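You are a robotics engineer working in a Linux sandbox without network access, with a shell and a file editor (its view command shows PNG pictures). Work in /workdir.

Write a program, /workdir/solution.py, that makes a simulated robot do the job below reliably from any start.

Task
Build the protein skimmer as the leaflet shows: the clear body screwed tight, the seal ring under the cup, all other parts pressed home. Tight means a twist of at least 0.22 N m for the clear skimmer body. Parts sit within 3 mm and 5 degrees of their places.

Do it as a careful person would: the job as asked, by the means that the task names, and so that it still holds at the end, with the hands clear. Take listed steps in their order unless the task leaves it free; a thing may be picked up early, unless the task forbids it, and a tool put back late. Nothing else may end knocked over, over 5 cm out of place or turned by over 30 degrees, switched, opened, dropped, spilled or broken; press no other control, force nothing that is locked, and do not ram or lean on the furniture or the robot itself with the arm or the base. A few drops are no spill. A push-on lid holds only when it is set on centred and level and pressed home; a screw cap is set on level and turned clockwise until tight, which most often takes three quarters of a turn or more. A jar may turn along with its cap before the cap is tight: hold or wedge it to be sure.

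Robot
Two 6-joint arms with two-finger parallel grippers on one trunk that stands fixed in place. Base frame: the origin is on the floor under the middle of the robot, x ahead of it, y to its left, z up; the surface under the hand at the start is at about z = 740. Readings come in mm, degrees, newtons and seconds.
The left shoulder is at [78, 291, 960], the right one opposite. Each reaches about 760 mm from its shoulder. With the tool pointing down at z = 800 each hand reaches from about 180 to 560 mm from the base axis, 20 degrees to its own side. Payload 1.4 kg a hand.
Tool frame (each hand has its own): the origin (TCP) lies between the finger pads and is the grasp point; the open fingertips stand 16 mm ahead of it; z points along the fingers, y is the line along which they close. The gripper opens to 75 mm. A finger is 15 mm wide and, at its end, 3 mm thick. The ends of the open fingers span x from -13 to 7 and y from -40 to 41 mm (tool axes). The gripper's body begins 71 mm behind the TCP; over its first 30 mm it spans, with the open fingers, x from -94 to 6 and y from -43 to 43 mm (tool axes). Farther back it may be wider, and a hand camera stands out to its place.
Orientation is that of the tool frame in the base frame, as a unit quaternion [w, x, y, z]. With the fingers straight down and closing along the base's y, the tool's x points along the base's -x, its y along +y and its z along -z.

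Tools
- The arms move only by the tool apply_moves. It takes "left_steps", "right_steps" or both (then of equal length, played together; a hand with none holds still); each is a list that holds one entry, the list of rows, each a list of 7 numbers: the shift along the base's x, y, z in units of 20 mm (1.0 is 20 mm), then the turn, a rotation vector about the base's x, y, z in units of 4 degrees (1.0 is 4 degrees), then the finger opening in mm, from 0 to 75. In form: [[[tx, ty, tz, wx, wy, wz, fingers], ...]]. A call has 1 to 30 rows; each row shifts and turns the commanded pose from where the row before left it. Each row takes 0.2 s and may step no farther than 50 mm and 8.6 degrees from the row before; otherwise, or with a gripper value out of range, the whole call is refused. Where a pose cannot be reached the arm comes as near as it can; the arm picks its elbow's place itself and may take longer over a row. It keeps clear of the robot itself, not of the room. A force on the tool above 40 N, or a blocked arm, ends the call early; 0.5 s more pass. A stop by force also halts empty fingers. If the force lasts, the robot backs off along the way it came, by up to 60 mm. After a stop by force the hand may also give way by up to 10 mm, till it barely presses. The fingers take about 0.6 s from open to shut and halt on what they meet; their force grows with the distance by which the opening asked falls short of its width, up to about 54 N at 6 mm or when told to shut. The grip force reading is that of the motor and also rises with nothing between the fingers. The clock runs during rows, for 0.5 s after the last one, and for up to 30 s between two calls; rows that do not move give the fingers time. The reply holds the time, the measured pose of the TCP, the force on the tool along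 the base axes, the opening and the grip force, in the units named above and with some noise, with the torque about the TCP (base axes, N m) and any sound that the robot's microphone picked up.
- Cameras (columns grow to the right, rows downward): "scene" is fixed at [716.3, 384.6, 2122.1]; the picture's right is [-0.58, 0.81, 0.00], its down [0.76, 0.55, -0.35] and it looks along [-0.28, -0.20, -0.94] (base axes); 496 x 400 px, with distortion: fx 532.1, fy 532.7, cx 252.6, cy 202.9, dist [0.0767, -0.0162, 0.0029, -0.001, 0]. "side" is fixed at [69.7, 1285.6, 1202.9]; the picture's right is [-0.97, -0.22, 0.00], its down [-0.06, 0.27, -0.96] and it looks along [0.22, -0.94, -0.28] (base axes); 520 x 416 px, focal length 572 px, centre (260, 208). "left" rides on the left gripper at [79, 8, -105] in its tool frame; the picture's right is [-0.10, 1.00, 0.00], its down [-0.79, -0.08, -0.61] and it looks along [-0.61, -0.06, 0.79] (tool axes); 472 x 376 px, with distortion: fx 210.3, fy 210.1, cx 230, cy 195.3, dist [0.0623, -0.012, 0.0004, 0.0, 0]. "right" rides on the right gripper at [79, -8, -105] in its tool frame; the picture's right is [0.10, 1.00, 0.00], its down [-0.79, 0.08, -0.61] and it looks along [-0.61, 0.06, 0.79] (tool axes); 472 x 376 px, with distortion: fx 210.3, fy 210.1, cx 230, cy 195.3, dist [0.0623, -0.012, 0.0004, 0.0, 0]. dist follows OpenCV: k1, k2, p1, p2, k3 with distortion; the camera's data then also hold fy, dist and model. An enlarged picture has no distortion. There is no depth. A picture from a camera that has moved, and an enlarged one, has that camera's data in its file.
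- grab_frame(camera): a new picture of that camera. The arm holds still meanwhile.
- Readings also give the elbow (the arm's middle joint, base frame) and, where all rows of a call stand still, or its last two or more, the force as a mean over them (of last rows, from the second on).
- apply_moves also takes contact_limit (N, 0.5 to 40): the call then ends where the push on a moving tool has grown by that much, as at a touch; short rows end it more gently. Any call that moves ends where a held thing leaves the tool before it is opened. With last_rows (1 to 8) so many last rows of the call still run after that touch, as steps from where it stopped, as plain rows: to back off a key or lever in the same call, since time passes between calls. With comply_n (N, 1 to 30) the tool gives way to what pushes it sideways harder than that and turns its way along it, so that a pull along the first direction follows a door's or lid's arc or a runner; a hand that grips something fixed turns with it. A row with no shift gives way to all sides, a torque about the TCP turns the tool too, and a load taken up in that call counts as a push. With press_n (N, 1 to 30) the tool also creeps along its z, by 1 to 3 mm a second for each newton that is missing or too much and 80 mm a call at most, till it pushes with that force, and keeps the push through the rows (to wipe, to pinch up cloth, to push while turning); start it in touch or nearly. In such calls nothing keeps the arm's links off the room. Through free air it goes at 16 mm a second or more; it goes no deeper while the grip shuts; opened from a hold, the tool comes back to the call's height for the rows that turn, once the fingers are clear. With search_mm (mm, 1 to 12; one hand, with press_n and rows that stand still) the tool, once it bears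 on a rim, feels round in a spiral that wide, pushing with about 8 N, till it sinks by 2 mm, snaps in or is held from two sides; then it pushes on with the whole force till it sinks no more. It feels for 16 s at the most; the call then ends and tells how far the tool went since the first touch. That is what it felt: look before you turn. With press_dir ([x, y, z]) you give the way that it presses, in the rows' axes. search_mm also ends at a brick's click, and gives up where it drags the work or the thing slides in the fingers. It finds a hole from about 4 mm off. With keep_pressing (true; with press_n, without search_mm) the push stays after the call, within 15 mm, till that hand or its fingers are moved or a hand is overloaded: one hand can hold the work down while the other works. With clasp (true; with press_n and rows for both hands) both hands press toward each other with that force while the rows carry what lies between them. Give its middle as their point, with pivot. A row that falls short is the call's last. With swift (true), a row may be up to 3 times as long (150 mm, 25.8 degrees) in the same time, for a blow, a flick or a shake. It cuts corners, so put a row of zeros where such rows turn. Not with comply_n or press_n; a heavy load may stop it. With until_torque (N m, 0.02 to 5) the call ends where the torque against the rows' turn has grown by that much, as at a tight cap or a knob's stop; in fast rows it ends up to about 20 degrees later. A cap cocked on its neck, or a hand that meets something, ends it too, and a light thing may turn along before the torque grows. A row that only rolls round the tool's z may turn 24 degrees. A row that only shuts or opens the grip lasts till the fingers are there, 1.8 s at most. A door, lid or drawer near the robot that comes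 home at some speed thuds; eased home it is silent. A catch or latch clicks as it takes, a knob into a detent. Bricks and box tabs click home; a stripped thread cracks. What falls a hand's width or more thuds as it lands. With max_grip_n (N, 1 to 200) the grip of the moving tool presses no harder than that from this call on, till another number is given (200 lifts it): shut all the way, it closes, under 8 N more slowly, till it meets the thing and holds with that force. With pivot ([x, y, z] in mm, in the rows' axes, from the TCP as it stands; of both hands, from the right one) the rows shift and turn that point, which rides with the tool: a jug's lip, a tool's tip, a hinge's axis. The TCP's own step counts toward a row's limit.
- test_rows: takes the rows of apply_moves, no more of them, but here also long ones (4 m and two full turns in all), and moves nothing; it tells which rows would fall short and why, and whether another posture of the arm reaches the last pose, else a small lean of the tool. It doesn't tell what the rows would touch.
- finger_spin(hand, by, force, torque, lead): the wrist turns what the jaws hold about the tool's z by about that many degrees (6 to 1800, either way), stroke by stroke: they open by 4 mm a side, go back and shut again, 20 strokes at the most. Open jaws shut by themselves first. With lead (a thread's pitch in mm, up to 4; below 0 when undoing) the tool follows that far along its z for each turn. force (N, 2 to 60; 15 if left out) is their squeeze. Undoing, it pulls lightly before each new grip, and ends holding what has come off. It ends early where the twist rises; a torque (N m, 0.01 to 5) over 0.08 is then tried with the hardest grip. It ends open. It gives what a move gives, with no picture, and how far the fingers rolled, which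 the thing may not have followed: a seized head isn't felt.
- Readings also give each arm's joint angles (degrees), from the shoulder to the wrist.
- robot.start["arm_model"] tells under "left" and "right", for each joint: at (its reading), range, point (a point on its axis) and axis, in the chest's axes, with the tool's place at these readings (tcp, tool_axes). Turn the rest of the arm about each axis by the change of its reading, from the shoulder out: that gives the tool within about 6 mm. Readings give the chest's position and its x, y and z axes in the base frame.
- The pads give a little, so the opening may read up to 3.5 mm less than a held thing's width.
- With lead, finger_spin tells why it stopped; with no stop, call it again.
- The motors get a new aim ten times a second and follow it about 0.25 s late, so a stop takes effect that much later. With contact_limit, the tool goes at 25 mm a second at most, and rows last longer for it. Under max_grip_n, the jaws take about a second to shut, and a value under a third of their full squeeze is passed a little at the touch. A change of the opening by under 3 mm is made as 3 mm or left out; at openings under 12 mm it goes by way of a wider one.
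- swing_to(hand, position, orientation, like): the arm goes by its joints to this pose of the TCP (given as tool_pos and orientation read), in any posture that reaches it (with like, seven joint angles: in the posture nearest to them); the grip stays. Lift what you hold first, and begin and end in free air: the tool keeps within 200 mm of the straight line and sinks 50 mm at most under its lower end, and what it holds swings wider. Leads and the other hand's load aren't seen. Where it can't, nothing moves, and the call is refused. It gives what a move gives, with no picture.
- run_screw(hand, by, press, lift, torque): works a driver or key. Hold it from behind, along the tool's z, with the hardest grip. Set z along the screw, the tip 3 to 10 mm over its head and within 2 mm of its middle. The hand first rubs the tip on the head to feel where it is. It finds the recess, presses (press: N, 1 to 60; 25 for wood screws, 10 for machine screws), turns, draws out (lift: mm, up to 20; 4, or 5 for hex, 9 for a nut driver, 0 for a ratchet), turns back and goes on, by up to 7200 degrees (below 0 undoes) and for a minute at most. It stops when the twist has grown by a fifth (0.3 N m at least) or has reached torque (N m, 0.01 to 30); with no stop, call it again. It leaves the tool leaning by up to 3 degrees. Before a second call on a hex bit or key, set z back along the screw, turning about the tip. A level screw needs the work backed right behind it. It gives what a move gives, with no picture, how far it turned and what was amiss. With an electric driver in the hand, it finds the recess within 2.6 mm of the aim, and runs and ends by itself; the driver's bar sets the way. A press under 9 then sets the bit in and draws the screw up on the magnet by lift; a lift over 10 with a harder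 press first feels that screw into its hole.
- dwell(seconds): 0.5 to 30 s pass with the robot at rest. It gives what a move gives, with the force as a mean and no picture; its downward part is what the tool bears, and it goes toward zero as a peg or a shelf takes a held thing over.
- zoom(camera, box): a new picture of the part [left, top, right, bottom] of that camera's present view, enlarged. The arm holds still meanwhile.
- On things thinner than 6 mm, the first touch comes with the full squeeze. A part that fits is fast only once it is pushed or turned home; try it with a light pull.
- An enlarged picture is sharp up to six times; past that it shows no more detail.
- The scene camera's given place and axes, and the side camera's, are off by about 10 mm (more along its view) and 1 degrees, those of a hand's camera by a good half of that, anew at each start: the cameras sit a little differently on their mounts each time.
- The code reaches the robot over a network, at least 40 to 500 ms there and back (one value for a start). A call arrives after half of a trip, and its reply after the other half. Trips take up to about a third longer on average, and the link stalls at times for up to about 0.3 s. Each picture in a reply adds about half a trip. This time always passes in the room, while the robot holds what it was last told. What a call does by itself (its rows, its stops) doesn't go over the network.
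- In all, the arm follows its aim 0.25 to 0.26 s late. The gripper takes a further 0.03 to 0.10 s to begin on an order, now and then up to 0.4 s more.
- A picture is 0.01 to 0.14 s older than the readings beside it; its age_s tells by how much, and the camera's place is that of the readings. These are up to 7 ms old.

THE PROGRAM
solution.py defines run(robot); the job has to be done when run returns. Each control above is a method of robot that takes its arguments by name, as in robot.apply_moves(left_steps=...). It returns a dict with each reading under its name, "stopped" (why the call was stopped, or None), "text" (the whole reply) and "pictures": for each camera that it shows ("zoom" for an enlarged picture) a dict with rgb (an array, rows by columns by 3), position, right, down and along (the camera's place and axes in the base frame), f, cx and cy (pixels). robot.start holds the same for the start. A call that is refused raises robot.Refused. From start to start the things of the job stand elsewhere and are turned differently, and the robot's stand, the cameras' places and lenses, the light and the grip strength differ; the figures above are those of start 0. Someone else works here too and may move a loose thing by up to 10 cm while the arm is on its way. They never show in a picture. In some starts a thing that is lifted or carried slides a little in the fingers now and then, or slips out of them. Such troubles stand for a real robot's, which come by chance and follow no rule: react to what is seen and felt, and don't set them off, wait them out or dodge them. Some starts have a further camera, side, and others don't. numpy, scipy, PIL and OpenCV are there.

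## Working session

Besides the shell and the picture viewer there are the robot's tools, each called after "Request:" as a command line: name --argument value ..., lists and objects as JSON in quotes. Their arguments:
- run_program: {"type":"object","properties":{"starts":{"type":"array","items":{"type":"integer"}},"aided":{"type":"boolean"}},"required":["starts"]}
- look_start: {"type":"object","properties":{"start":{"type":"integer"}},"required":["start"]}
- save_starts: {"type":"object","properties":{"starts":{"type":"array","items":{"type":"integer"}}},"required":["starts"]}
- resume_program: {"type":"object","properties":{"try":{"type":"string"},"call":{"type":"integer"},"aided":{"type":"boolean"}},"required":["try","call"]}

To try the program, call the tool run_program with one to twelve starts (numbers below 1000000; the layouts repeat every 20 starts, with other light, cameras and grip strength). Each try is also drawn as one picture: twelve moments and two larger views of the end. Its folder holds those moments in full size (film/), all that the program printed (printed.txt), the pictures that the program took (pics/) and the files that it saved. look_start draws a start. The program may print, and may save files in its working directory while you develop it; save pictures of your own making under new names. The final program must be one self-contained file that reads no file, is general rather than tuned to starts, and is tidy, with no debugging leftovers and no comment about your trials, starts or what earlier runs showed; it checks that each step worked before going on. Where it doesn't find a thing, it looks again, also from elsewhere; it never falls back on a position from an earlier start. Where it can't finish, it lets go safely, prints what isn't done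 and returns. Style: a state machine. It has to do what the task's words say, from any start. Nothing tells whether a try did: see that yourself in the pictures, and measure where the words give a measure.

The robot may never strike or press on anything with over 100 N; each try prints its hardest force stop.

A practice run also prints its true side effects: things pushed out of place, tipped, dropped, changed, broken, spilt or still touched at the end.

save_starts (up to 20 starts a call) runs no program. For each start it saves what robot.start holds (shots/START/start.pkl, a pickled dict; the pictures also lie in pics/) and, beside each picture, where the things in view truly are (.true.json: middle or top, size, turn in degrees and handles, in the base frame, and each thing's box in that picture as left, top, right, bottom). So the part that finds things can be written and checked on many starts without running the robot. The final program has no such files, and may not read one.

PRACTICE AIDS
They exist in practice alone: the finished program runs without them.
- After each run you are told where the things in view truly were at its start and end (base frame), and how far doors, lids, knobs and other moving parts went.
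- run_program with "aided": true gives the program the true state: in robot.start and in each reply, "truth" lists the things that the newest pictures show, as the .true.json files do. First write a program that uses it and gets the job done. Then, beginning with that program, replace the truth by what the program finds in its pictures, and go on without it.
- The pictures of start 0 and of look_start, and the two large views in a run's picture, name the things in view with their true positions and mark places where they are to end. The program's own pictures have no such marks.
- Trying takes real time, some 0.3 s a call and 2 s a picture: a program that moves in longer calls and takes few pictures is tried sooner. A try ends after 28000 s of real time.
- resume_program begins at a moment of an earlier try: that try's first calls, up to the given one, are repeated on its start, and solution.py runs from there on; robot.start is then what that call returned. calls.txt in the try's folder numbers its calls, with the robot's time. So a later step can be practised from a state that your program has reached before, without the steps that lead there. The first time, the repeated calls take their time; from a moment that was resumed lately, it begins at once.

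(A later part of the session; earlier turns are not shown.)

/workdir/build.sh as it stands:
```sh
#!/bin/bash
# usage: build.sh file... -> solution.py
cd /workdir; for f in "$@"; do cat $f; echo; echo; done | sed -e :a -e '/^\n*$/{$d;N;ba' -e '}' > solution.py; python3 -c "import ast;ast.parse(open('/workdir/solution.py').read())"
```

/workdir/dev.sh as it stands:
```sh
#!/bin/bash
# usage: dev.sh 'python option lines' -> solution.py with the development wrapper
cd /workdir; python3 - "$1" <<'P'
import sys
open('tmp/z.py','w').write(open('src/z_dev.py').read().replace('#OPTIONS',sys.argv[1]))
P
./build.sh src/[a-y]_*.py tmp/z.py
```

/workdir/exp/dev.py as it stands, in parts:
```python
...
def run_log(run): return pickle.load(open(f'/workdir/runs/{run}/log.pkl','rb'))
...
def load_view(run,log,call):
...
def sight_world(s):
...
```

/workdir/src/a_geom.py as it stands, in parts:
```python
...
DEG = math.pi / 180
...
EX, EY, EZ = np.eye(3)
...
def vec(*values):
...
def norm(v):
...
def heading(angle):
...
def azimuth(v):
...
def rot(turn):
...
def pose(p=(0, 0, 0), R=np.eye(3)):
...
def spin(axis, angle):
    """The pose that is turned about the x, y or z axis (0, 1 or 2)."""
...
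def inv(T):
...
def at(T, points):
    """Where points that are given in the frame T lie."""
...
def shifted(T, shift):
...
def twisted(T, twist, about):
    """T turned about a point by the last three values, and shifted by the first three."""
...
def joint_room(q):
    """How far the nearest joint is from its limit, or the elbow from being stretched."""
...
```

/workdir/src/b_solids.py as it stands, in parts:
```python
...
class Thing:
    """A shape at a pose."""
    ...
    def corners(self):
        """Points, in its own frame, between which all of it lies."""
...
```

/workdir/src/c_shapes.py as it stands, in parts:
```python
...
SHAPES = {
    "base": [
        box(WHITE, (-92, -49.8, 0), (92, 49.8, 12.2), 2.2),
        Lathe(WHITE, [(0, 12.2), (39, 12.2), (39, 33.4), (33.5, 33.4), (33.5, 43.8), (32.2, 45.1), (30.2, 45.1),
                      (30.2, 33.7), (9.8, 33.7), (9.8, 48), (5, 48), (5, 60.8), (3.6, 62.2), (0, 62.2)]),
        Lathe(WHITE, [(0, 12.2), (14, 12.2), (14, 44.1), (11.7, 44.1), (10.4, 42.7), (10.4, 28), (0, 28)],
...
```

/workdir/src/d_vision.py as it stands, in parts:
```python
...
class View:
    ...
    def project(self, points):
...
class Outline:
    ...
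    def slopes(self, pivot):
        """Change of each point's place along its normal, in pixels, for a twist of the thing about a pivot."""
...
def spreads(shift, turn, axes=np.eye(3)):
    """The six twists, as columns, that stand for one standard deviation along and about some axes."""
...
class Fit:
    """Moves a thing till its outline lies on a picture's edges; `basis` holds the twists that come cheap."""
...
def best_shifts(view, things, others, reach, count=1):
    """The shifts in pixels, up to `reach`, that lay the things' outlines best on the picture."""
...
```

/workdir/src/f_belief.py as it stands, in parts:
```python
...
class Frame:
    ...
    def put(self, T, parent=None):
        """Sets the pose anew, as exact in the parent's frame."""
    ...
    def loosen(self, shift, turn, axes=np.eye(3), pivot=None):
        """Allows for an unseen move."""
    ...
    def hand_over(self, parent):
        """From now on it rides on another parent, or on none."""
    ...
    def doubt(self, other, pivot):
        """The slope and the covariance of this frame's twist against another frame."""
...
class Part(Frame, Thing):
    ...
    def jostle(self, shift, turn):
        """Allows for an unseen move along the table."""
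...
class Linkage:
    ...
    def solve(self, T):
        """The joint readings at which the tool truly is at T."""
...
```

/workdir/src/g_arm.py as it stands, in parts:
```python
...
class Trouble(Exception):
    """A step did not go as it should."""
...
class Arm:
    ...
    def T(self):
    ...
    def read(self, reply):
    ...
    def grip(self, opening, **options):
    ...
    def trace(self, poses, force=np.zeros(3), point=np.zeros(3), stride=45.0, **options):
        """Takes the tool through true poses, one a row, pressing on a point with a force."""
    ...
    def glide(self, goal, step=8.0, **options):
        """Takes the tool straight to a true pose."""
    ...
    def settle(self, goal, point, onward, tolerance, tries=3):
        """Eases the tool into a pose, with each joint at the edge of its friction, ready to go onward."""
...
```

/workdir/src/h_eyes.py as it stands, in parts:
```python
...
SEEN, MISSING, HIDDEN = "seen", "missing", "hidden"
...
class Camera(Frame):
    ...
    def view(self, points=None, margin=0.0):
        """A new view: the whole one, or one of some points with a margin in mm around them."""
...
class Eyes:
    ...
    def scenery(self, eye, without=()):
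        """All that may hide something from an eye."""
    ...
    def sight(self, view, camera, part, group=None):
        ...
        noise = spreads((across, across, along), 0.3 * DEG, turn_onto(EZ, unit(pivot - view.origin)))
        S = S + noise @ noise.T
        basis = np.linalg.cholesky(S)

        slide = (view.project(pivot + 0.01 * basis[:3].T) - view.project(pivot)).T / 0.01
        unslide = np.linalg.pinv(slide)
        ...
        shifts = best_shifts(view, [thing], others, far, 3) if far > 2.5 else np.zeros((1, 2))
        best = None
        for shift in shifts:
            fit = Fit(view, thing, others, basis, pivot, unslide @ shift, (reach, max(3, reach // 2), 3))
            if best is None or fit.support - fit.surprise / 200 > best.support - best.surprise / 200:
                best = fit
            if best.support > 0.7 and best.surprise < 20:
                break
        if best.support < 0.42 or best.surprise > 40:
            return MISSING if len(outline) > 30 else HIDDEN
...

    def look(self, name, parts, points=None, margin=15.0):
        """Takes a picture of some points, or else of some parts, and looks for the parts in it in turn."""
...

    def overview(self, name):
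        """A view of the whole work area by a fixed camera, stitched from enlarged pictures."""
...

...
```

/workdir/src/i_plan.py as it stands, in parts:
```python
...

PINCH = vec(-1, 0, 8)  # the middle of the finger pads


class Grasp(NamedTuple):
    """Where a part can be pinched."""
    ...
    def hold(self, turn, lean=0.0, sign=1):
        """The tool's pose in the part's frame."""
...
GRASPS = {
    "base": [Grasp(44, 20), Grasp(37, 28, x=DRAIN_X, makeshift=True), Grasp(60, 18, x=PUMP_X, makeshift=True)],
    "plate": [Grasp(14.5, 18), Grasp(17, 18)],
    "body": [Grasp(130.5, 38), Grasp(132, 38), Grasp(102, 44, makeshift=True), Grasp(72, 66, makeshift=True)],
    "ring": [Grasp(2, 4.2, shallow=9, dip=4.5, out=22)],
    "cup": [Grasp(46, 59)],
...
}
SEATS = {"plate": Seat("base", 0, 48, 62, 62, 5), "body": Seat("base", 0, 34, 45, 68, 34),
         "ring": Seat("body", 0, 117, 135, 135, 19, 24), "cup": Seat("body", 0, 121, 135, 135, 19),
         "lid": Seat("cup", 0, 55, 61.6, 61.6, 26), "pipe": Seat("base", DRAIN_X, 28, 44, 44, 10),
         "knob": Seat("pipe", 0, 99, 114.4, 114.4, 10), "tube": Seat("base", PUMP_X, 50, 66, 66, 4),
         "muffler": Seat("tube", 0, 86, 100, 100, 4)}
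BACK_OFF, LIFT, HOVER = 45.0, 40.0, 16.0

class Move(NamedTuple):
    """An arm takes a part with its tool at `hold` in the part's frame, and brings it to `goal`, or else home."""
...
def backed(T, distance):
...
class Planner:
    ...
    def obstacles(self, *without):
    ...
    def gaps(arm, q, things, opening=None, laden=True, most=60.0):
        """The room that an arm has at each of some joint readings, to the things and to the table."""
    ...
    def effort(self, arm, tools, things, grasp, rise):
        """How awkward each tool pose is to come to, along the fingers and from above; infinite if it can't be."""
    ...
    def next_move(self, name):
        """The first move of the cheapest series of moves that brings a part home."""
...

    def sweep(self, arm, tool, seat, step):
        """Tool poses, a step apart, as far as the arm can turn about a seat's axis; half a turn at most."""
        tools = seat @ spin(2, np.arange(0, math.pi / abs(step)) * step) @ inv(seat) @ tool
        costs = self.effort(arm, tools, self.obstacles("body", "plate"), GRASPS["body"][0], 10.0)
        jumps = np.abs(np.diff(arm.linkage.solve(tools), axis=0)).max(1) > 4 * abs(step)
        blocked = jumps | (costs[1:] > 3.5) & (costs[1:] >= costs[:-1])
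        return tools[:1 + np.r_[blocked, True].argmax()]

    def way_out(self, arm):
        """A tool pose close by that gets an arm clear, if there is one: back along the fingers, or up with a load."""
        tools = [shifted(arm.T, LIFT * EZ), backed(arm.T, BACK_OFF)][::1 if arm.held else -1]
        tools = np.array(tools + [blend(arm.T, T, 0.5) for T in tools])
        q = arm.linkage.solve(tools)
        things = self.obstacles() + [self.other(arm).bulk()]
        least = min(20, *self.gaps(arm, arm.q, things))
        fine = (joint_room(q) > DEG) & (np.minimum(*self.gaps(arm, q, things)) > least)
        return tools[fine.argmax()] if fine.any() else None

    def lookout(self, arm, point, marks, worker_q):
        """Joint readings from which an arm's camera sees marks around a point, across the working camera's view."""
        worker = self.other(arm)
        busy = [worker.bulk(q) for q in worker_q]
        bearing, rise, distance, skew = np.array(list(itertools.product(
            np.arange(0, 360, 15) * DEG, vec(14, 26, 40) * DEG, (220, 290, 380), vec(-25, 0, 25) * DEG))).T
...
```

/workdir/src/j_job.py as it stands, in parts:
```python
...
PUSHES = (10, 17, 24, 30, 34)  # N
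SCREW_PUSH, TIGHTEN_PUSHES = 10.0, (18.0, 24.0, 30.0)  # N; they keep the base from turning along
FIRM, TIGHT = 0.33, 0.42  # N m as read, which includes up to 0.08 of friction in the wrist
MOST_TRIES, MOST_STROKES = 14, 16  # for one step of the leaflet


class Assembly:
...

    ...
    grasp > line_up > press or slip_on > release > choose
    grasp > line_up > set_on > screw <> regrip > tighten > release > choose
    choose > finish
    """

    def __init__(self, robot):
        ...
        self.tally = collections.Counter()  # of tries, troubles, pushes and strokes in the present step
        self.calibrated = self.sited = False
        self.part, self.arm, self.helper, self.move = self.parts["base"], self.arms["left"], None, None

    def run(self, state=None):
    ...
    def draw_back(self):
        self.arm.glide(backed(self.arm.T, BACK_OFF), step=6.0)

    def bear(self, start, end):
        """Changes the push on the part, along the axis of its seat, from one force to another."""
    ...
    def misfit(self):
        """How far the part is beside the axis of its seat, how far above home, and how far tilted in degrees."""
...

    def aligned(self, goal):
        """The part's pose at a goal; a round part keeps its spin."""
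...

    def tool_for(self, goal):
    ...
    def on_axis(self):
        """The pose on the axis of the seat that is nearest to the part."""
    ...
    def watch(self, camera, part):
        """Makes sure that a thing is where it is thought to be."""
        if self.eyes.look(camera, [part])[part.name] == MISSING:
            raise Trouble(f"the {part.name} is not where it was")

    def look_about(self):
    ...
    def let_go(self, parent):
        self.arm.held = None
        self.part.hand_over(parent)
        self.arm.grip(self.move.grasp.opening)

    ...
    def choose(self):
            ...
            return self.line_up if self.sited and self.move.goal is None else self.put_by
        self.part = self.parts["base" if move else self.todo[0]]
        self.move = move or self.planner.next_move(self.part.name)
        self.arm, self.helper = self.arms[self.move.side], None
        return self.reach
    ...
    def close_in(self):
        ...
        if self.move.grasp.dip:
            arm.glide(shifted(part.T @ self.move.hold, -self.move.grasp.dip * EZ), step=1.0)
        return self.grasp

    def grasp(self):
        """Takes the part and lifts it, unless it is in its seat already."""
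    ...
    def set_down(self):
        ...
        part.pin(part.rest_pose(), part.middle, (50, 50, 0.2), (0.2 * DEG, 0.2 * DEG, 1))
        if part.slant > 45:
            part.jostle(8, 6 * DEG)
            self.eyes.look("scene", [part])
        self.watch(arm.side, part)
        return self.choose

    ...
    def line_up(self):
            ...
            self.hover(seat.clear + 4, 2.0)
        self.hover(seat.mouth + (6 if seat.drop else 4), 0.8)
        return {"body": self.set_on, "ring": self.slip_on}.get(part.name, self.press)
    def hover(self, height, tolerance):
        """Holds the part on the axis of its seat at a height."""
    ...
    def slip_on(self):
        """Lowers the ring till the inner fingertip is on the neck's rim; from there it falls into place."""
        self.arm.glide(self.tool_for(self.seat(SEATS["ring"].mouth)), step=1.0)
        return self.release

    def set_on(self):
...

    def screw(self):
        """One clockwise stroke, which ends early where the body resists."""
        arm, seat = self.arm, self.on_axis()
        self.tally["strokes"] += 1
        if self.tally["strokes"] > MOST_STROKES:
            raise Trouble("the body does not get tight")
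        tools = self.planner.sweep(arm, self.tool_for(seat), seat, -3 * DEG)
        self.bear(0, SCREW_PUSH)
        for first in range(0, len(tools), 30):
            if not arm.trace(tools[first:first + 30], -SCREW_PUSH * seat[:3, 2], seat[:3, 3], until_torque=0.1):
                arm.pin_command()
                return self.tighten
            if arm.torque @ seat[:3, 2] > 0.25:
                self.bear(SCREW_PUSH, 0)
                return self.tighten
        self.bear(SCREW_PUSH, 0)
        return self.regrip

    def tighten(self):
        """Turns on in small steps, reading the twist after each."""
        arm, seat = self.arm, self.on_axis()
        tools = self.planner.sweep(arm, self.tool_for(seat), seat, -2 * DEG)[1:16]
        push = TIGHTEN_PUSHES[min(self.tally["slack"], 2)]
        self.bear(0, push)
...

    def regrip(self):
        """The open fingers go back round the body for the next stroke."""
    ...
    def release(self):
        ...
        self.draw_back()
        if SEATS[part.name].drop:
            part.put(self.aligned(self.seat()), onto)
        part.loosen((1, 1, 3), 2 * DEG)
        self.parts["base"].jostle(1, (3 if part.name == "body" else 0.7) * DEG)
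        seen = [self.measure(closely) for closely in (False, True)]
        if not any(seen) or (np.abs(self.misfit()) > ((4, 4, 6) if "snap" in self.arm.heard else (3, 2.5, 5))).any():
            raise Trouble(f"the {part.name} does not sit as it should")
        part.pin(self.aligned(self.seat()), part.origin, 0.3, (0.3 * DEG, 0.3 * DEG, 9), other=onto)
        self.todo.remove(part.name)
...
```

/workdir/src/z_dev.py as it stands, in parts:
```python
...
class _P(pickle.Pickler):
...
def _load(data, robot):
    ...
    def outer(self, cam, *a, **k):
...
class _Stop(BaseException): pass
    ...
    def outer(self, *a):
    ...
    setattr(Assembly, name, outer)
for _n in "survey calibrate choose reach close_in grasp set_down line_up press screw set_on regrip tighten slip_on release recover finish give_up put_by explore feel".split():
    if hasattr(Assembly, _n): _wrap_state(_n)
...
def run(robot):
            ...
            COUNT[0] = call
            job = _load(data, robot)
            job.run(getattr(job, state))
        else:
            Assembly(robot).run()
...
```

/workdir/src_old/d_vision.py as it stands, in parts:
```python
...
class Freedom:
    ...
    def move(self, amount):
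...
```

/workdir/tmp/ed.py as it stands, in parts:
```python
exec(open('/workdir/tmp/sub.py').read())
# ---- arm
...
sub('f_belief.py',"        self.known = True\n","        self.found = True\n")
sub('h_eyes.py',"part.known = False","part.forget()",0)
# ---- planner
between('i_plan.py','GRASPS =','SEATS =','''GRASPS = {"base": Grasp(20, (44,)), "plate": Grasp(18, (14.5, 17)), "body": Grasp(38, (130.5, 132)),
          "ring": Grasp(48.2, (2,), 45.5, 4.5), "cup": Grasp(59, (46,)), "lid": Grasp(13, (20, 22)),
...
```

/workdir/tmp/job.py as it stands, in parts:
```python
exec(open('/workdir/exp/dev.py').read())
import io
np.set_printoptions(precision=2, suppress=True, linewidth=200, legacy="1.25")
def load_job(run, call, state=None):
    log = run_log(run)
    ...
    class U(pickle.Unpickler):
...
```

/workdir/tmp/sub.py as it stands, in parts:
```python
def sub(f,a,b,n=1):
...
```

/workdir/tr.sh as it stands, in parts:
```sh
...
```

```bash
cd /workdir && export OMP_NUM_THREADS=1 && cat > tmp/e1.py <<'E'
exec(open('/workdir/tmp/sub.py').read())
# ---- planner
sub('i_plan.py','Grasp(102, 44, makeshift=True), Grasp(72, 66, makeshift=True)],','''Grasp(102, 44, makeshift=True),
             Grasp(4.5, 4.7, shallow=3, out=36.6, makeshift=True)],''')
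sub('i_plan.py','Grasp(2, 4.2, shallow=9, dip=4.5, out=22)','Grasp(2, 4.2, shallow=9, dip=1.5, out=22)')
sub('i_plan.py','SEATS = {"plate"','COLLAR = Grasp(119, 49)  # round the collar on the body\'s neck, which carries the ring\nSEATS = {"plate"')
sub('i_plan.py','PINCH = vec(-1, 0, 8)  # the middle of the finger pads\n','PINCH = vec(-1, 0, 8)  # the middle of the finger pads\nFINGER_END = [(-5, 0, 18), (7, 0, 18)]  # its corners, as they touch things\n')
between('i_plan.py','    def sweep(','    def way_out(','''    def sweep(self, arm, tool, seat, step):
        """Tool poses, a step apart, as far as the arm can turn about a seat's axis; half a turn at most."""
        tools = seat @ spin(2, np.arange(0, math.pi / abs(step)) * step) @ inv(seat) @ tool
        q, lifted = arm.linkage.solve(np.array([tools, backed(tools, LEAST_BACK_OFF)]))
        around = self.gaps(arm, q, self.obstacles("body", "plate"), GRASPS["body"][0].opening, False)[0]
        room = np.min([joint_room(q) / DEG - 5, joint_room(lifted) / DEG - 2, around - 10], 0)
        jumps = np.abs(np.diff(q, axis=0)).max(1) > 4 * abs(step)
        return tools[:1 + np.r_[jumps | (room[1:] < 0) & (room[1:] <= room[:-1]), True].argmax()]

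    def astride(self, jaws):
        """A move that brings the fingers round the body's collar, closing as nearly along a direction as may be."""
        turns, leans = np.array(list(itertools.product(range(0, 360, 15), range(-20, 21, 10)))).T * DEG
        holds = COLLAR.hold(turns, leans)
        tools = self.parts["body"].T @ holds
        extra = (leans / (15 * DEG)) ** 2 - 8 * (tools[:, :3, 1] @ jaws) ** 2
        costs = np.array([self.effort(arm, tools, self.obstacles("body", "ring"), COLLAR, LIFT) + extra
                          for arm in self.arms.values()])
        if costs.min() == np.inf:
            raise Trouble("no hand can reach the body's neck")
        side, k = np.unravel_index(costs.argmin(), costs.shape)
        return Move(list(self.arms)[side], COLLAR, holds[k], None)

''')
sub('i_plan.py','BACK_OFF, LIFT, HOVER = 45.0, 40.0, 16.0','BACK_OFF, LEAST_BACK_OFF, LIFT, HOVER = 45.0, 18.0, 40.0, 16.0')
# ---- sight
between('h_eyes.py','        slide = (view.project','        if best.support < 0.42','''        best = None
        for fit in attempts(view, thing, others, outline, np.linalg.cholesky(S), pivot):
            if best is None or fit.support - fit.surprise / 200 > best.support - best.surprise / 200:
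                best = fit
            if best.support > 0.7 and best.surprise < 20:
                break
''')
sub('h_eyes.py','''        S = S + noise @ noise.T
        basis = np.linalg.cholesky(S)

''','''        S = S + noise @ noise.T
''')
open('/workdir/src/d_vision.py','a').write('''

def attempts(view, thing, others, outline, basis, pivot):
    """Fits of a thing from several starts: slid across the picture, and also turned if its turn is in much doubt."""
    slide = (view.project(pivot + 0.01 * basis[:3].T) - view.project(pivot)).T / 0.01
    unslide = np.linalg.pinv(slide)
    far = min(3.5 * np.linalg.norm(slide, 2), 150.0)
    warps = outline.slopes(pivot) @ basis @ (np.eye(6) - unslide @ slide)
    warp = np.percentile(norm(warps), 75)
    reach = int(np.clip(2 * warp + far / 12 + 1, 3, 20))
    for start in np.outer((0, -1, 1, -2, 2) if warp > 8 else 0, np.linalg.svd(warps, full_matrices=False)[2][0]):
        ghost = Thing(thing.shape, twisted(thing.T, basis @ start, pivot))
        for shift in best_shifts(view, [ghost], others, far, 3) if far > 2.5 else np.zeros((1, 2)):
            yield Fit(view, thing, others, basis, pivot, start + unslide @ shift, (reach, max(3, reach // 2), 3))
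''')
# ---- job
sub('j_job.py','''SCREW_PUSH, TIGHTEN_PUSHES = 10.0, (18.0, 24.0, 30.0)  # N; they keep the base from turning along
FIRM, TIGHT = 0.33, 0.42  # N m as read, which includes up to 0.08 of friction in the wrist
MOST_TRIES, MOST_STROKES = 14, 16  # for one step of the leaflet
''','''SCREW_STEP, PITCH = 3 * DEG, 3.0
SCREW_PUSH, HOLD_DOWN = 10.0, 28.0  # N at first and at most; the push keeps the base from turning along
SNUG, FIRM, TIGHT = 0.17, 0.33, 0.42  # N m as read, which includes up to 0.08 of friction in the wrist
MOST_TRIES, MOST_STROKES = 14, 20  # for one step of the leaflet
''')
sub('j_job.py','''    grasp > line_up > set_on > screw <> regrip > tighten > release > choose
''','''    grasp > line_up > set_on > screw <> regrip > release > choose
    close_in > tamp > release > choose               if the ring hangs on the neck
''')
sub('j_job.py','''        self.arm.glide(backed(self.arm.T, BACK_OFF), step=6.0)
''','''        """Draws the hand back along its fingers, as far as the joints allow."""
        tools = np.array([backed(self.arm.T, far) for far in np.linspace(BACK_OFF, LEAST_BACK_OFF, 4)])
        fine = joint_room(self.arm.linkage.solve(tools[:-1])) > 2 * DEG
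        self.arm.glide(tools[np.r_[fine, True].argmax()], step=6.0)
''')
sub('j_job.py','''        if self.eyes.look(camera, [part])[part.name] == MISSING:
            raise Trouble(f"the {part.name} is not where it was")
''','''        if part.slant > 45:
            part.jostle(0.7, DEG)
        if self.eyes.look(camera, [part])[part.name] == MISSING:
            raise Trouble(f"the {part.name} is not where it was")
''')
sub('j_job.py','''        self.part = self.parts["base" if move else self.todo[0]]
        self.move = move or self.planner.next_move(self.part.name)
''','''        if self.todo[0] == "ring" and self.parts["ring"].parent is self.parts["body"]:
            jaws = rot(EZ * min(self.tally["tamps"], 1) * 75 * DEG) @ self.jaws
            self.part, self.move = self.parts["body"], self.planner.astride(jaws)
        else:
            self.part = self.parts["base" if move else self.todo[0]]
            self.move = move or self.planner.next_move(self.part.name)
''')
sub('j_job.py','''        self.calibrated = self.sited = False
''','''        self.calibrated = self.sited = False
        self.jaws = EY  # the line along which the fingers last let go
''')
sub('j_job.py','''        self.arm.held = None
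        self.part.hand_over(parent)
''','''        self.arm.held, self.jaws = None, self.arm.T[:3, 1]
        self.part.hand_over(parent)
''')
sub('j_job.py','''            arm.glide(shifted(part.T @ self.move.hold, -self.move.grasp.dip * EZ), step=1.0)
        return self.grasp
''','''            arm.glide(shifted(part.T @ self.move.hold, -self.move.grasp.dip * EZ), step=1.0)
        return self.tamp if self.move.grasp == COLLAR else self.grasp
''')
sub('j_job.py','self.hover(seat.mouth + (6 if seat.drop else 4), 0.8)','self.hover(seat.mouth + self.overhang() + 4, 0.8)')
sub('j_job.py','''    def aligned(self, goal):''','''    def overhang(self):
        """How far the fingertips stand out below the held part."""
        return max(0.0, -at(inv(self.part.local), FINGER_END)[:, 2].min())

    def aligned(self, goal):''')
sub('j_job.py','''        self.arm.glide(self.tool_for(self.seat(SEATS["ring"].mouth)), step=1.0)
        return self.release
''','''        self.arm.glide(self.tool_for(self.seat(SEATS["ring"].mouth + self.overhang() - 1.5)), step=1.0)
        return self.release

    def tamp(self):
        """The fingers centre the ring by closing on the collar below it, and then push it down from the rim."""
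        arm, tool = self.arm, self.part.T @ self.move.hold
        self.part = self.parts["ring"]
        self.tally["tamps"] += 1
        arm.grip(COLLAR.width - 2)
        for opening, rise in ((60, 36), (36, 24), (41, 12)):
            arm.grip(opening)
            goal = shifted(tool, rise * EZ)
            if opening == 60:
                arm.glide(goal, step=4.0)
                arm.settle(goal, at(goal, PINCH), -EZ, (1, 2))
            else:
                arm.glide(goal, step=1.5)
        return self.release
''')
between('j_job.py','    def screw(self):','    def regrip(self):','''    def screw(self):
        """One clockwise stroke. Toward the end of the thread it goes step by step, reading the twist after each."""
        arm, seat, push = self.arm, self.on_axis(), SCREW_PUSH
        self.tally["strokes"] += 1
        if self.tally["strokes"] % MOST_STROKES == 0:
            raise Trouble("the body does not get tight")
        tools = self.planner.sweep(arm, self.tool_for(seat), seat, -SCREW_STEP)[1:]
        free = (min(self.misfit()[1], 4.5) - 1.8) / PITCH * 2 * math.pi / SCREW_STEP
        self.bear(0, push)
        while len(tools):
            count = int(np.clip(free, 1, 15))
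            arm.trace(tools[:count], -push * seat[:3, 2], seat[:3, 3])
            tools, free, twist = tools[count:], free - count, arm.torque @ seat[:3, 2]
            self.tally["firm"] += twist > FIRM
            if twist > TIGHT or self.tally["firm"] > 3:
                self.bear(push, 0)
                return self.release
            if twist > SNUG:
                free, push = 0, min(push + 5, HOLD_DOWN)
        self.bear(push, 0)
        return self.regrip

''')
sub('j_job.py','''        self.parts["base"].jostle(1, (3 if part.name == "body" else 0.7) * DEG)''','''        self.parts["base"].jostle(*((2, 6 * DEG) if part.name == "body" else (1, 0.7 * DEG)))''')
sub('j_job.py','''            raise Trouble(f"the {part.name} does not sit as it should")
''','''            if part.name == "ring" and self.tally["tamps"] < 3:
                return self.choose
            raise Trouble(f"the {part.name} does not sit as it should")
''')
sub('z_dev.py','regrip tighten slip_on','regrip tamp slip_on')
sub('z_dev.py','''            job = _load(data, robot)
''','''            job = _load(data, robot)
            job.__dict__.setdefault("jaws", EY)
''')
E
python3 tmp/e1.py && cat tmp/plan.py && python3 tmp/plan.py 19 && SC=1 python3 tmp/ov.py 027_start1 413 414 420 421
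```

```text
exec(open('/workdir/exp/dev.py').read())
class R: pass
def setup(s):
    robot=R(); robot.start=pickle.load(open(f'shots/{s}/start.pkl','rb'))
    B=Belief(); parts={n:Part(B,n) for n in SHAPES}; arms={h:Arm(robot,B,h) for h in SHOULDER}
    f=f'tmp/lay{s}.pkl'
    if not os.path.exists(f):
        v=View(pickle.load(open(f'tmp/mos{s}.pkl','rb'))); S=Search(v); W=[]; found={}
        for n in ('leaflet','base','holder','body','muffler','lid','plate','knob','cup','pipe'):
            r=S.find(n,W); found[n]=r[0][1] if r and r[0][0]>.3 else true_things(survey_truth(s).values())[n].T; W.append(Thing(SHAPES[n],found[n]))
        found['ring']=found['holder']@pose((RING_X,0,19)); found['tube']=found['holder']@pose((TUBE_X,0,10))
        pickle.dump((found,S.near_edge()),open(f,'wb'))
    found,edge=pickle.load(open(f,'rb'))
    for n,T in found.items():
        if n in('ring','tube'): parts[n].put(T); parts[n].found=True
        else: parts[n].stand(T,1,DEG)
    P=Planner(parts,arms); P.near_edge=edge
    for a in arms.values(): a.linkage.advance(joints(a.side,tool_pose((150,520*a.sign,1020),-15*a.sign*DEG,22*DEG)))
    return parts,arms,P
def desc(m,part):
    T=part.T@m.hold; return '%s%d%s'%(m.side[0].upper(),round(angle_between(-m.hold[:3,2],EZ)/DEG),'m%d'%m.grasp.height if m.grasp.makeshift else '')
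if __name__=='__main__':
  for s in map(int,sys.argv[1:]):
    parts,arms,P=setup(s); t0=time.time(); names=list(SEATS)
    m=P.base_move(names); out=['edge %d cost %.0f'%(P.near_edge,P.cost)]
    if m: out.append(desc(m,parts['base'])+'->(%d,%d,%d)'%(*m.goal[:2,3],azimuth(m.goal[:3,0])/DEG)); parts['base'].put(m.goal)
    out.append('%.0fs'%(time.time()-t0))
    for n in names:
        o=n+':'
        for k in range(5):
            try: m=P.next_move(n)
            except Trouble as e: o+='FAIL'; break
            if k==0: o+='[%.0f]'%P.cost
            o+=desc(m,parts[n])+('>' if m.goal is not None else '')
            if m.goal is None: break
            parts[n].put(m.goal)
        parts[n].put(home_pose(n,parts['base'].T)); out.append(o)
    print(s,'%.0fs'%(time.time()-t0),*out,flush=True)
19 20s edge 300 cost 42 L10->(375,-40,90) 4s plate:[6]L0 body:[27]L140m102>R60>R0 ring:[8]R30 cup:[3]R10 lid:[5]L20 pipe:[4]L10 knob:[10]L40 tube:[5]R20 muffler:[15]R90>R50>R0
```

View /workdir/tmp/a.png

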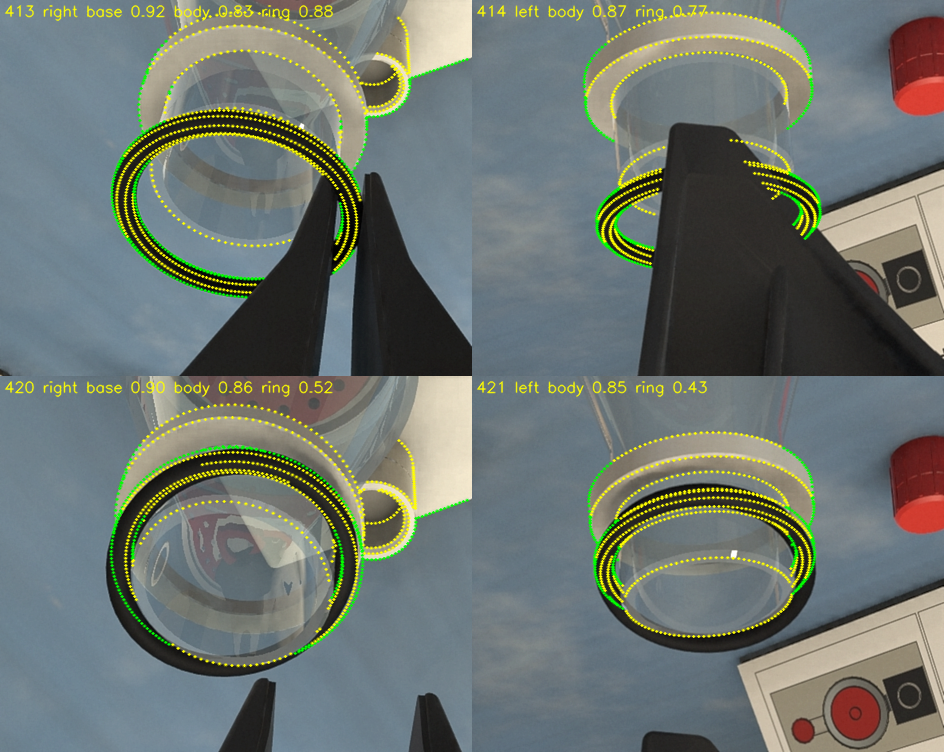

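```bash
cd /workdir && ./dev.sh 'RESUME=("027_start1",415,"release"); STOP_AT=lambda job,state,part: state=="choose" and job.todo[0]=="cup"' && python3 -c "import ast;ast.parse(open('solution.py').read())"
```

```text
(no output)
```

Request:
resume_program --try "027_start1" --call 415 --aided true

```text
start 1: the program ran to its end; ended at 691 s after 49 calls; force stops 0; side effects: none; picture: runs/028_start1/film.png
truly, at the start (base frame, mm): skimmer base middle [383.0, -9.0, 773.0], turned -7.0 degrees; black seal ring middle [417.0, -209.0, 761.0], turned -72.0 degrees; red bubble plate middle [576.0, 88.0, 750.0], turned -79.0 degrees; clear skimmer body middle [412.0, 182.0, 773.0], turned -146.0 degrees; collection cup middle [380.0, -505.0, 771.0], turned 154.0 degrees; red cup lid middle [327.0, -407.0, 753.0], turned 31.0 degrees; grey drain pipe middle [575.0, 273.0, 797.0], turned -126.0 degrees; red level knob middle [567.0, -20.0, 754.0], turned 66.0 degrees; blue air tube middle [443.0, -287.0, 800.0], turned -72.0 degrees; white air muffler middle [304.0, -115.0, 753.0], turned 115.0 degrees; skimmer parts holder middle [427.0, -237.0, 754.0], turned -72.0 degrees
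truly, at the end (base frame, mm): skimmer base middle [319.0, 26.0, 773.0], turned 84.0 degrees; black seal ring middle [318.0, 26.0, 893.0], turned -27.0 degrees; red bubble plate middle [319.0, 26.0, 798.0], turned -116.0 degrees; clear skimmer body middle [319.0, 26.0, 842.0], turned -26.0 degrees; collection cup middle [380.0, -505.0, 771.0], turned 154.0 degrees; red cup lid middle [327.0, -407.0, 753.0], turned 31.0 degrees; grey drain pipe middle [575.0, 273.0, 797.0], turned -126.0 degrees; red level knob middle [567.0, -20.0, 754.0], turned 66.0 degrees; blue air tube middle [443.0, -287.0, 800.0], turned -72.0 degrees; white air muffler middle [304.0, -115.0, 753.0], turned 115.0 degrees; skimmer parts holder middle [427.0, -237.0, 754.0], turned -72.0 degrees
wall 633 cpu 4 calls 464
```

```bash
cd /workdir && ./tr.sh 028_start1 415 470 | cut -c1-150
```

```text
[415] == release ring right [0.06 24.33 0.5]
[416] r 2 [296.8 41.5 930.7] F [0 -0.2 0.6] M [-0.03 0 0.02] w 21.20 0  m [0.06 24.33 0.5]
[417] r 8 [295 33.1 971.1] F [-0.1 0 -1.4] M [0 0.01 -0.01] w 21.20 0.20  m [0.06 24.33 0.5]
[418] o right base 0.96/2/181/2.5; body 0.82/0/142/0.5; ring 0.48/9/224/5.4
[419] o left base 0.76/1/148/0.6; body 0.82/1/149/0.5; ring 0.52/8/184/3.1
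[420] o right base 0.92/1/111/0.3; body 0.80/1/161/0.8; ring 0.49/2/393/0.3
[421] o left body 0.82/2/230/0.6; ring 0.43/2/375/0.3
[421] truth [318, 26, 904] 17 -33 [893, 914] base [319, 26, 773] 84 0
[421] == choose ring right [0.39 7.84 4.66]
[421] == reach body left [0.11 0.05 0.14]
[422] r 21 [155.8 -523.4 1019.5] F [0.8 -1.3 1.5] M [-0.03 0.06 -0.06] w 21.20 0 
[423] l 15 [319.2 36.1 943.6] F [-4.2 2.9 -1.9] M [0 -0.04 0] w 66 0.10  m [0.11 0.05 0.14]
[424] o left body 0.73/1/128/2.2
[425] l 8 [314.9 37.8 920.6] F [-2 1.3 -0.1] M [-0.02 0.01 -0.03] w 66 0.20  m [0.11 0.06 0.14]
[426] l 8 [319 36 922.9] F [1.9 -0.6 1.5] M [-0.03 0.01 -0.04] w 66 0  m [0.11 0.06 0.14]
[427] o left body 0.75/3/142/1.7
[428] l 8 [318.6 34.4 904.5] F [0.4 0.8 1.1] M [0.02 -0.01 -0.02] w 66 0.10  m [0.11 0.06 0.13]
[428] == close_in body left [0.11 0.06 0.13]
[429] l 8 [318 34.5 898.9] F [-0.9 1.3 0.5] M [0.03 0.02 0] w 66 0.10  m [0.11 0.06 0.13]
[430] l 8 [316.9 34.5 898.6] F [1.3 0.4 1.9] M [-0.01 0.03 0.01] w 66 0  m [0.11 0.06 0.13]
[431] l 8 [316.1 34.8 897.7] F [1 -1.9 0.1] M [0.01 0.08 -0.03] w 66 0.10  m [0.11 0.06 0.13]
[432] o left body 0.81/1/118/0.6
[432] truth [319, 26, 842] 0 -26 [774, 909] base [319, 26, 773] 84 0
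[432] == tamp body left [0.11 0.05 0.13]
[433] l 2 [316.3 35.2 897.5] F [-0.7 1.5 1.6] M [-0.01 0.05 0.04] w 48 7.50  m [0.38 7.85 4.65]
[434] l 2 [316.4 35.3 897.5] F [-0.6 1.3 0.2] M [-0.03 -0.05 0.04] w 60 0.10  m [0.38 7.85 4.65]
[435] l 9 [314.5 37.6 930.2] F [-0.9 0.6 -1.8] M [-0.02 -0.01 0] w 60 0  m [0.38 7.85 4.65]
[436] l 8 [316.4 36.5 929.6] F [0.4 -0.1 -0.1] M [0.02 0.02 -0.02] w 60 0.10  m [0.38 7.85 4.65]
[437] l 8 [316 35.6 934.5] F [-1.8 2 -0.4] M [0.02 -0.01 -0.03] w 60 0.10  m [0.38 7.85 4.65]
[438] l 2 [315.8 36 934.5] F [-2.5 2.4 -0.9] M [-0.03 -0.01 0.01] w 36 0.20  m [0.38 7.85 4.65]
[439] l 9 [317.6 34.9 925.8] F [1.3 -2.5 3.2] M [0.04 -0.05 -0.04] w 36 0.20  m [0.38 7.85 4.65]
[440] l 2 [315.9 35.8 925.8] F [1.1 -1.6 3.1] M [0.04 0.05 0] w 41.20 0.10  m [0.38 7.85 4.65]
[441] l 12 [318 35 920.6] F [1.3 -2.1 6.8] M [0.1 -0.01 0.01] w 41.20 0.90  m [0.38 7.85 4.65]
[441] truth [319, 25, 903] 19 -29 [891, 914] base [319, 26, 773] 84 0
[441] == release ring left [0.38 7.85 4.65]
[442] l 2 [317.8 35.1 914.7] F [-1.1 0.6 1.2] M [0.1 -0.03 0] w 66.40 0.10  m [0.38 7.85 4.65]
[443] l 8 [316.7 38.9 957.6] F [-0.5 -0.3 -1.3] M [0 -0.07 0] w 66.40 0.10  m [0.38 7.85 4.65]
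[444] o left base 0.87/0/224/1.1; body 0.78/0/158/0.4; ring!missing 0.40/3/279/3.0
[445] o left base 0.86/0/167/0.3; body 0.86/0/173/0.2; ring 0.48/5/309/3.8
[445] truth [319, 26, 902] 19 -29 [891, 914] base [319, 26, 773] 84 0
[445] == choose ring left [1.45 -3.16 2.23]
[445] == reach body left [0.1 0.07 0.14]
[446] l 10 [314.1 34.6 950.1] F [-6.5 5.1 -3.1] M [0 -0.04 -0.02] w 66.40 0  m [0.1 0.07 0.14]
[447] o left body 0.69/0/153/0.6
[448] l 8 [317.4 33.5 929.6] F [-2.5 2 0.7] M [0.06 0.02 0.06] w 66.40 0  m [0.11 0.07 0.14]
[449] o left body 0.77/0/138/0.3
[450] l 9 [315.8 32.7 906.8] F [0.2 -0.5 0.6] M [0.02 0.02 -0.01] w 66.40 0  m [0.11 0.07 0.14]
[450] == close_in body left [0.11 0.07 0.14]
[451] l 8 [315.1 32.9 899.9] F [0.1 1.5 1.6] M [-0.01 -0.01 -0.06] w 66.40 0.10  m [0.11 0.07 0.14]
[452] o left body 0.77/3/128/1.6
[452] truth [319, 26, 842] 0 -26 [774, 909] base [319, 26, 773] 84 0
[452] == tamp body left [0.11 0.06 0.14]
[453] l 2 [314.8 32.5 900] F [0.1 0.2 1.8] M [-0.04 0.04 0.07] w 48.40 6.70  m [1.46 -3.15 2.24]
[454] l 2 [313.9 33.4 898.8] F [-3.2 3.1 -0.3] M [-0.02 -0.01 -0.05] w 59.60 0.10  m [1.46 -3.15 2.24]
[455] l 10 [313.1 33.4 932.8] F [-0.7 0.8 -1.2] M [-0.01 -0.02 -0.02] w 59.60 0  m [1.46 -3.15 2.24]
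[456] l 8 [315 32.4 935.8] F [1.4 -0.6 1.2] M [-0.02 0 0] w 59.60 0  m [1.46 -3.15 2.24]
[457] l 2 [314.7 32.2 935.9] F [0.2 -0.5 -0.1] M [0 -0.06 0.01] w 35.60 0.10  m [1.46 -3.15 2.24]
[458] l 8 [315.1 31.8 926.9] F [0.8 -1.3 4.3] M [0.02 0.05 -0.05] w 35.60 0.50  m [1.46 -3.15 2.24]
[459] l 2 [315.1 32.2 925.6] F [0.5 -1.4 1.5] M [0.02 0.04 0.01] w 41.60 0.10  m [1.46 -3.15 2.24]
[460] l 9 [315 30.8 913.3] F [2.6 -2 3.9] M [0.05 -0.02 -0.03] w 41.60 0.10  m [1.46 -3.15 2.24]
[460] truth [318, 26, 893] 0 -27 [891, 895] base [319, 26, 773] 84 0
[460] == release ring left [1.46 -3.15 2.24]
[461] l 2 [314.5 31.8 911.5] F [-1.3 1.5 0.3] M [0 -0.01 0] w 65.60 0.10  m [1.46 -3.15 2.24]
[462] l 8 [313.9 33.7 955.9] F [-0.9 1.3 -1.4] M [0 -0.01 0] w 65.60 0  m [1.46 -3.15 2.24]
[463] o left base 0.89/0/242/0.7; body 0.81/0/161/0.5; ring 0.67/1/235/1.9
[464] o left base 0.89/0/173/0.3; body 0.90/0/197/0.6; ring 0.69/0/320/0.3
[464] truth [318, 26, 893] 0 -27 [891, 895] base [319, 26, 773] 84 0
[464] == choose ring left [0.44 -0.32 0.44]
```

```bash
cd /workdir && export OMP_NUM_THREADS=1 && cat > tmp/t1.py <<'E'
exec(open('/workdir/tmp/job.py').read())
run='028_start1'; log=run_log(run)
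for call in (418,419,420,421,444,445,463,464):
    cam,v,S=load_view(run,log,call); s=[s for s in S if s['part']=='ring'][0]; v.T=s['C']
    W=sight_world(s); body=[t for t in W if t.name=='body'][0]
    poses=[body.T@pose((0,0,117))]+[body.T@pose((0,0,128))@spin(2,a*DEG)@spin(1,18*DEG)@pose((0,0,-2)) for a in range(0,360,45)]
    t0=time.time()
    F=[Fit(v,Thing(SHAPES['ring'],T),W,spreads((1,1,2),3*DEG),T[:3,3],reaches=(12,6,3)) for T in poses]
    k=np.argmax([f.support for f in F]); L=inv(body.T)@F[k].T
    print(call,cam,np.array([f.support for f in F]),k,L[:3,3],L[:3,2],'%.1fs'%(time.time()-t0))
E
python3 tmp/t1.py
```

```text
418 right [0.33 0.86 0.86 0.86 0.52 0.28 0.32 0.34 0.48] 3 [  0.16  -1.09 126.11] [0.18 0.22 0.96] 0.3s
419 left [0.4  0.88 0.89 0.89 0.54 0.23 0.22 0.26 0.35] 3 [ -0.34  -0.25 127.28] [0.19 0.21 0.96] 0.2s
420 right [0.32 0.7  0.91 0.92 0.39 0.32 0.35 0.45 0.5 ] 3 [ -0.16  -0.34 127.19] [0.2  0.21 0.96] 0.3s
421 left [0.3  0.59 0.87 0.62 0.39 0.26 0.17 0.27 0.33] 2 [ -0.25  -0.2  127.59] [0.2  0.21 0.96] 0.2s
444 left [0.29 0.29 0.38 0.85 0.88 0.4  0.31 0.36 0.33] 4 [ -0.05   0.05 125.9 ] [-0.12  0.31  0.94] 0.3s
445 left [0.33 0.35 0.4  0.87 0.88 0.42 0.35 0.37 0.36] 4 [ -0.1   -0.09 126.07] [-0.12  0.32  0.94] 0.4s
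463 left [0.66 0.52 0.56 0.44 0.5  0.5  0.51 0.49 0.46] 0 [ -0.11   0.24 115.64] [ 0.05 -0.    1.  ] 0.3s
464 left [0.69 0.46 0.43 0.45 0.56 0.52 0.57 0.55 0.45] 0 [ -0.09   0.19 115.84] [0.05 0.   1.  ] 0.3s
```

```bash
cd /workdir && export OMP_NUM_THREADS=1 && cat > tmp/e1.py <<'E'
exec(open('/workdir/tmp/sub.py').read())
sub('h_eyes.py','''    def overview(self, name):''','''    def likeliest(self, name, part, poses):
        """Which of some poses of a part suits a camera's picture best; the first has the benefit of the doubt."""
        view = self.cameras[name].view(at(np.array(poses), part.corners()).reshape(-1, 3), 8.0)
        others = self.scenery(view.origin, [part])
        supports = np.array([Fit(view, Thing(part.shape, T), others, spreads(1.5, 3 * DEG), T[:3, 3],
                                 reaches=(12, 6, 3)).support for T in poses])
        supports[0] += 0.15
        return poses[supports.argmax()]

    def overview(self, name):''')
sub('j_job.py','''        self.jaws = EY  # the line along which the fingers last let go
''','')
sub('j_job.py','self.arm.held, self.jaws = None, self.arm.T[:3, 1]','self.arm.held = None')
sub('j_job.py','''            jaws = rot(EZ * min(self.tally["tamps"], 1) * 75 * DEG) @ self.jaws
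''','''            jaws = heading(azimuth(self.parts["ring"].axis) + self.tally["tamps"] // 2 * 60 * DEG)
''')
between('j_job.py','''        if SEATS[part.name].drop:
            part.put''','''        seen = [self.measure''','''        self.parts["base"].jostle(*((2, 6 * DEG) if part.name == "body" else (1, 0.7 * DEG)))
        if part.name == "ring":
            self.watch(self.arm.side, onto)
            askew = self.seat(127) @ spin(2, np.arange(0, 360, 45) * DEG) @ spin(1, 18 * DEG)
            part.put(self.eyes.likeliest(self.arm.side, part, [self.seat(), *askew]), onto)
        part.loosen((1, 1, 3), 2 * DEG)
''')
sub('j_job.py','self.tally["tamps"] < 3','self.tally["tamps"] < 4')
between('j_job.py','''        for opening, rise in''','''        return self.release''','''        arm.grip(60)
        over = shifted(tool, 36 * EZ)
        arm.glide(over, step=4.0)
        arm.settle(over, at(over, PINCH), -EZ, (1, 2))
        for opening, rise in ((36, 24), (41, 12)):
            arm.grip(opening)
            arm.glide(shifted(tool, rise * EZ), step=1.5)
''')
sub('z_dev.py','''            job.__dict__.setdefault("jaws", EY)
''','')
E
python3 tmp/e1.py && ./dev.sh '' && sed -n '/def release/,/def recover/p' src/j_job.py
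```

```text
    def release(self):
        """Lets go of the part and checks where it sits."""
        part, onto = self.part, self.parts[SEATS[self.part.name].onto]
        self.let_go(onto)
        self.draw_back()
        self.parts["base"].jostle(*((2, 6 * DEG) if part.name == "body" else (1, 0.7 * DEG)))
        if part.name == "ring":
            self.watch(self.arm.side, onto)
            askew = self.seat(127) @ spin(2, np.arange(0, 360, 45) * DEG) @ spin(1, 18 * DEG)
            part.put(self.eyes.likeliest(self.arm.side, part, [self.seat(), *askew]), onto)
        part.loosen((1, 1, 3), 2 * DEG)
        seen = [self.measure(closely) for closely in (False, True)]
        if not any(seen) or (np.abs(self.misfit()) > ((4, 4, 6) if "snap" in self.arm.heard else (3, 2.5, 5))).any():
            if part.name == "ring" and self.tally["tamps"] < 4:
                return self.choose
            raise Trouble(f"the {part.name} does not sit as it should")
        part.pin(self.aligned(self.seat()), part.origin, 0.3, (0.3 * DEG, 0.3 * DEG, 9), other=onto)
        self.todo.remove(part.name)
        self.tally.clear()
        self.planner.mishaps.clear()
        return self.choose

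    # ---- states: trouble and the end

    def recover(self):
```

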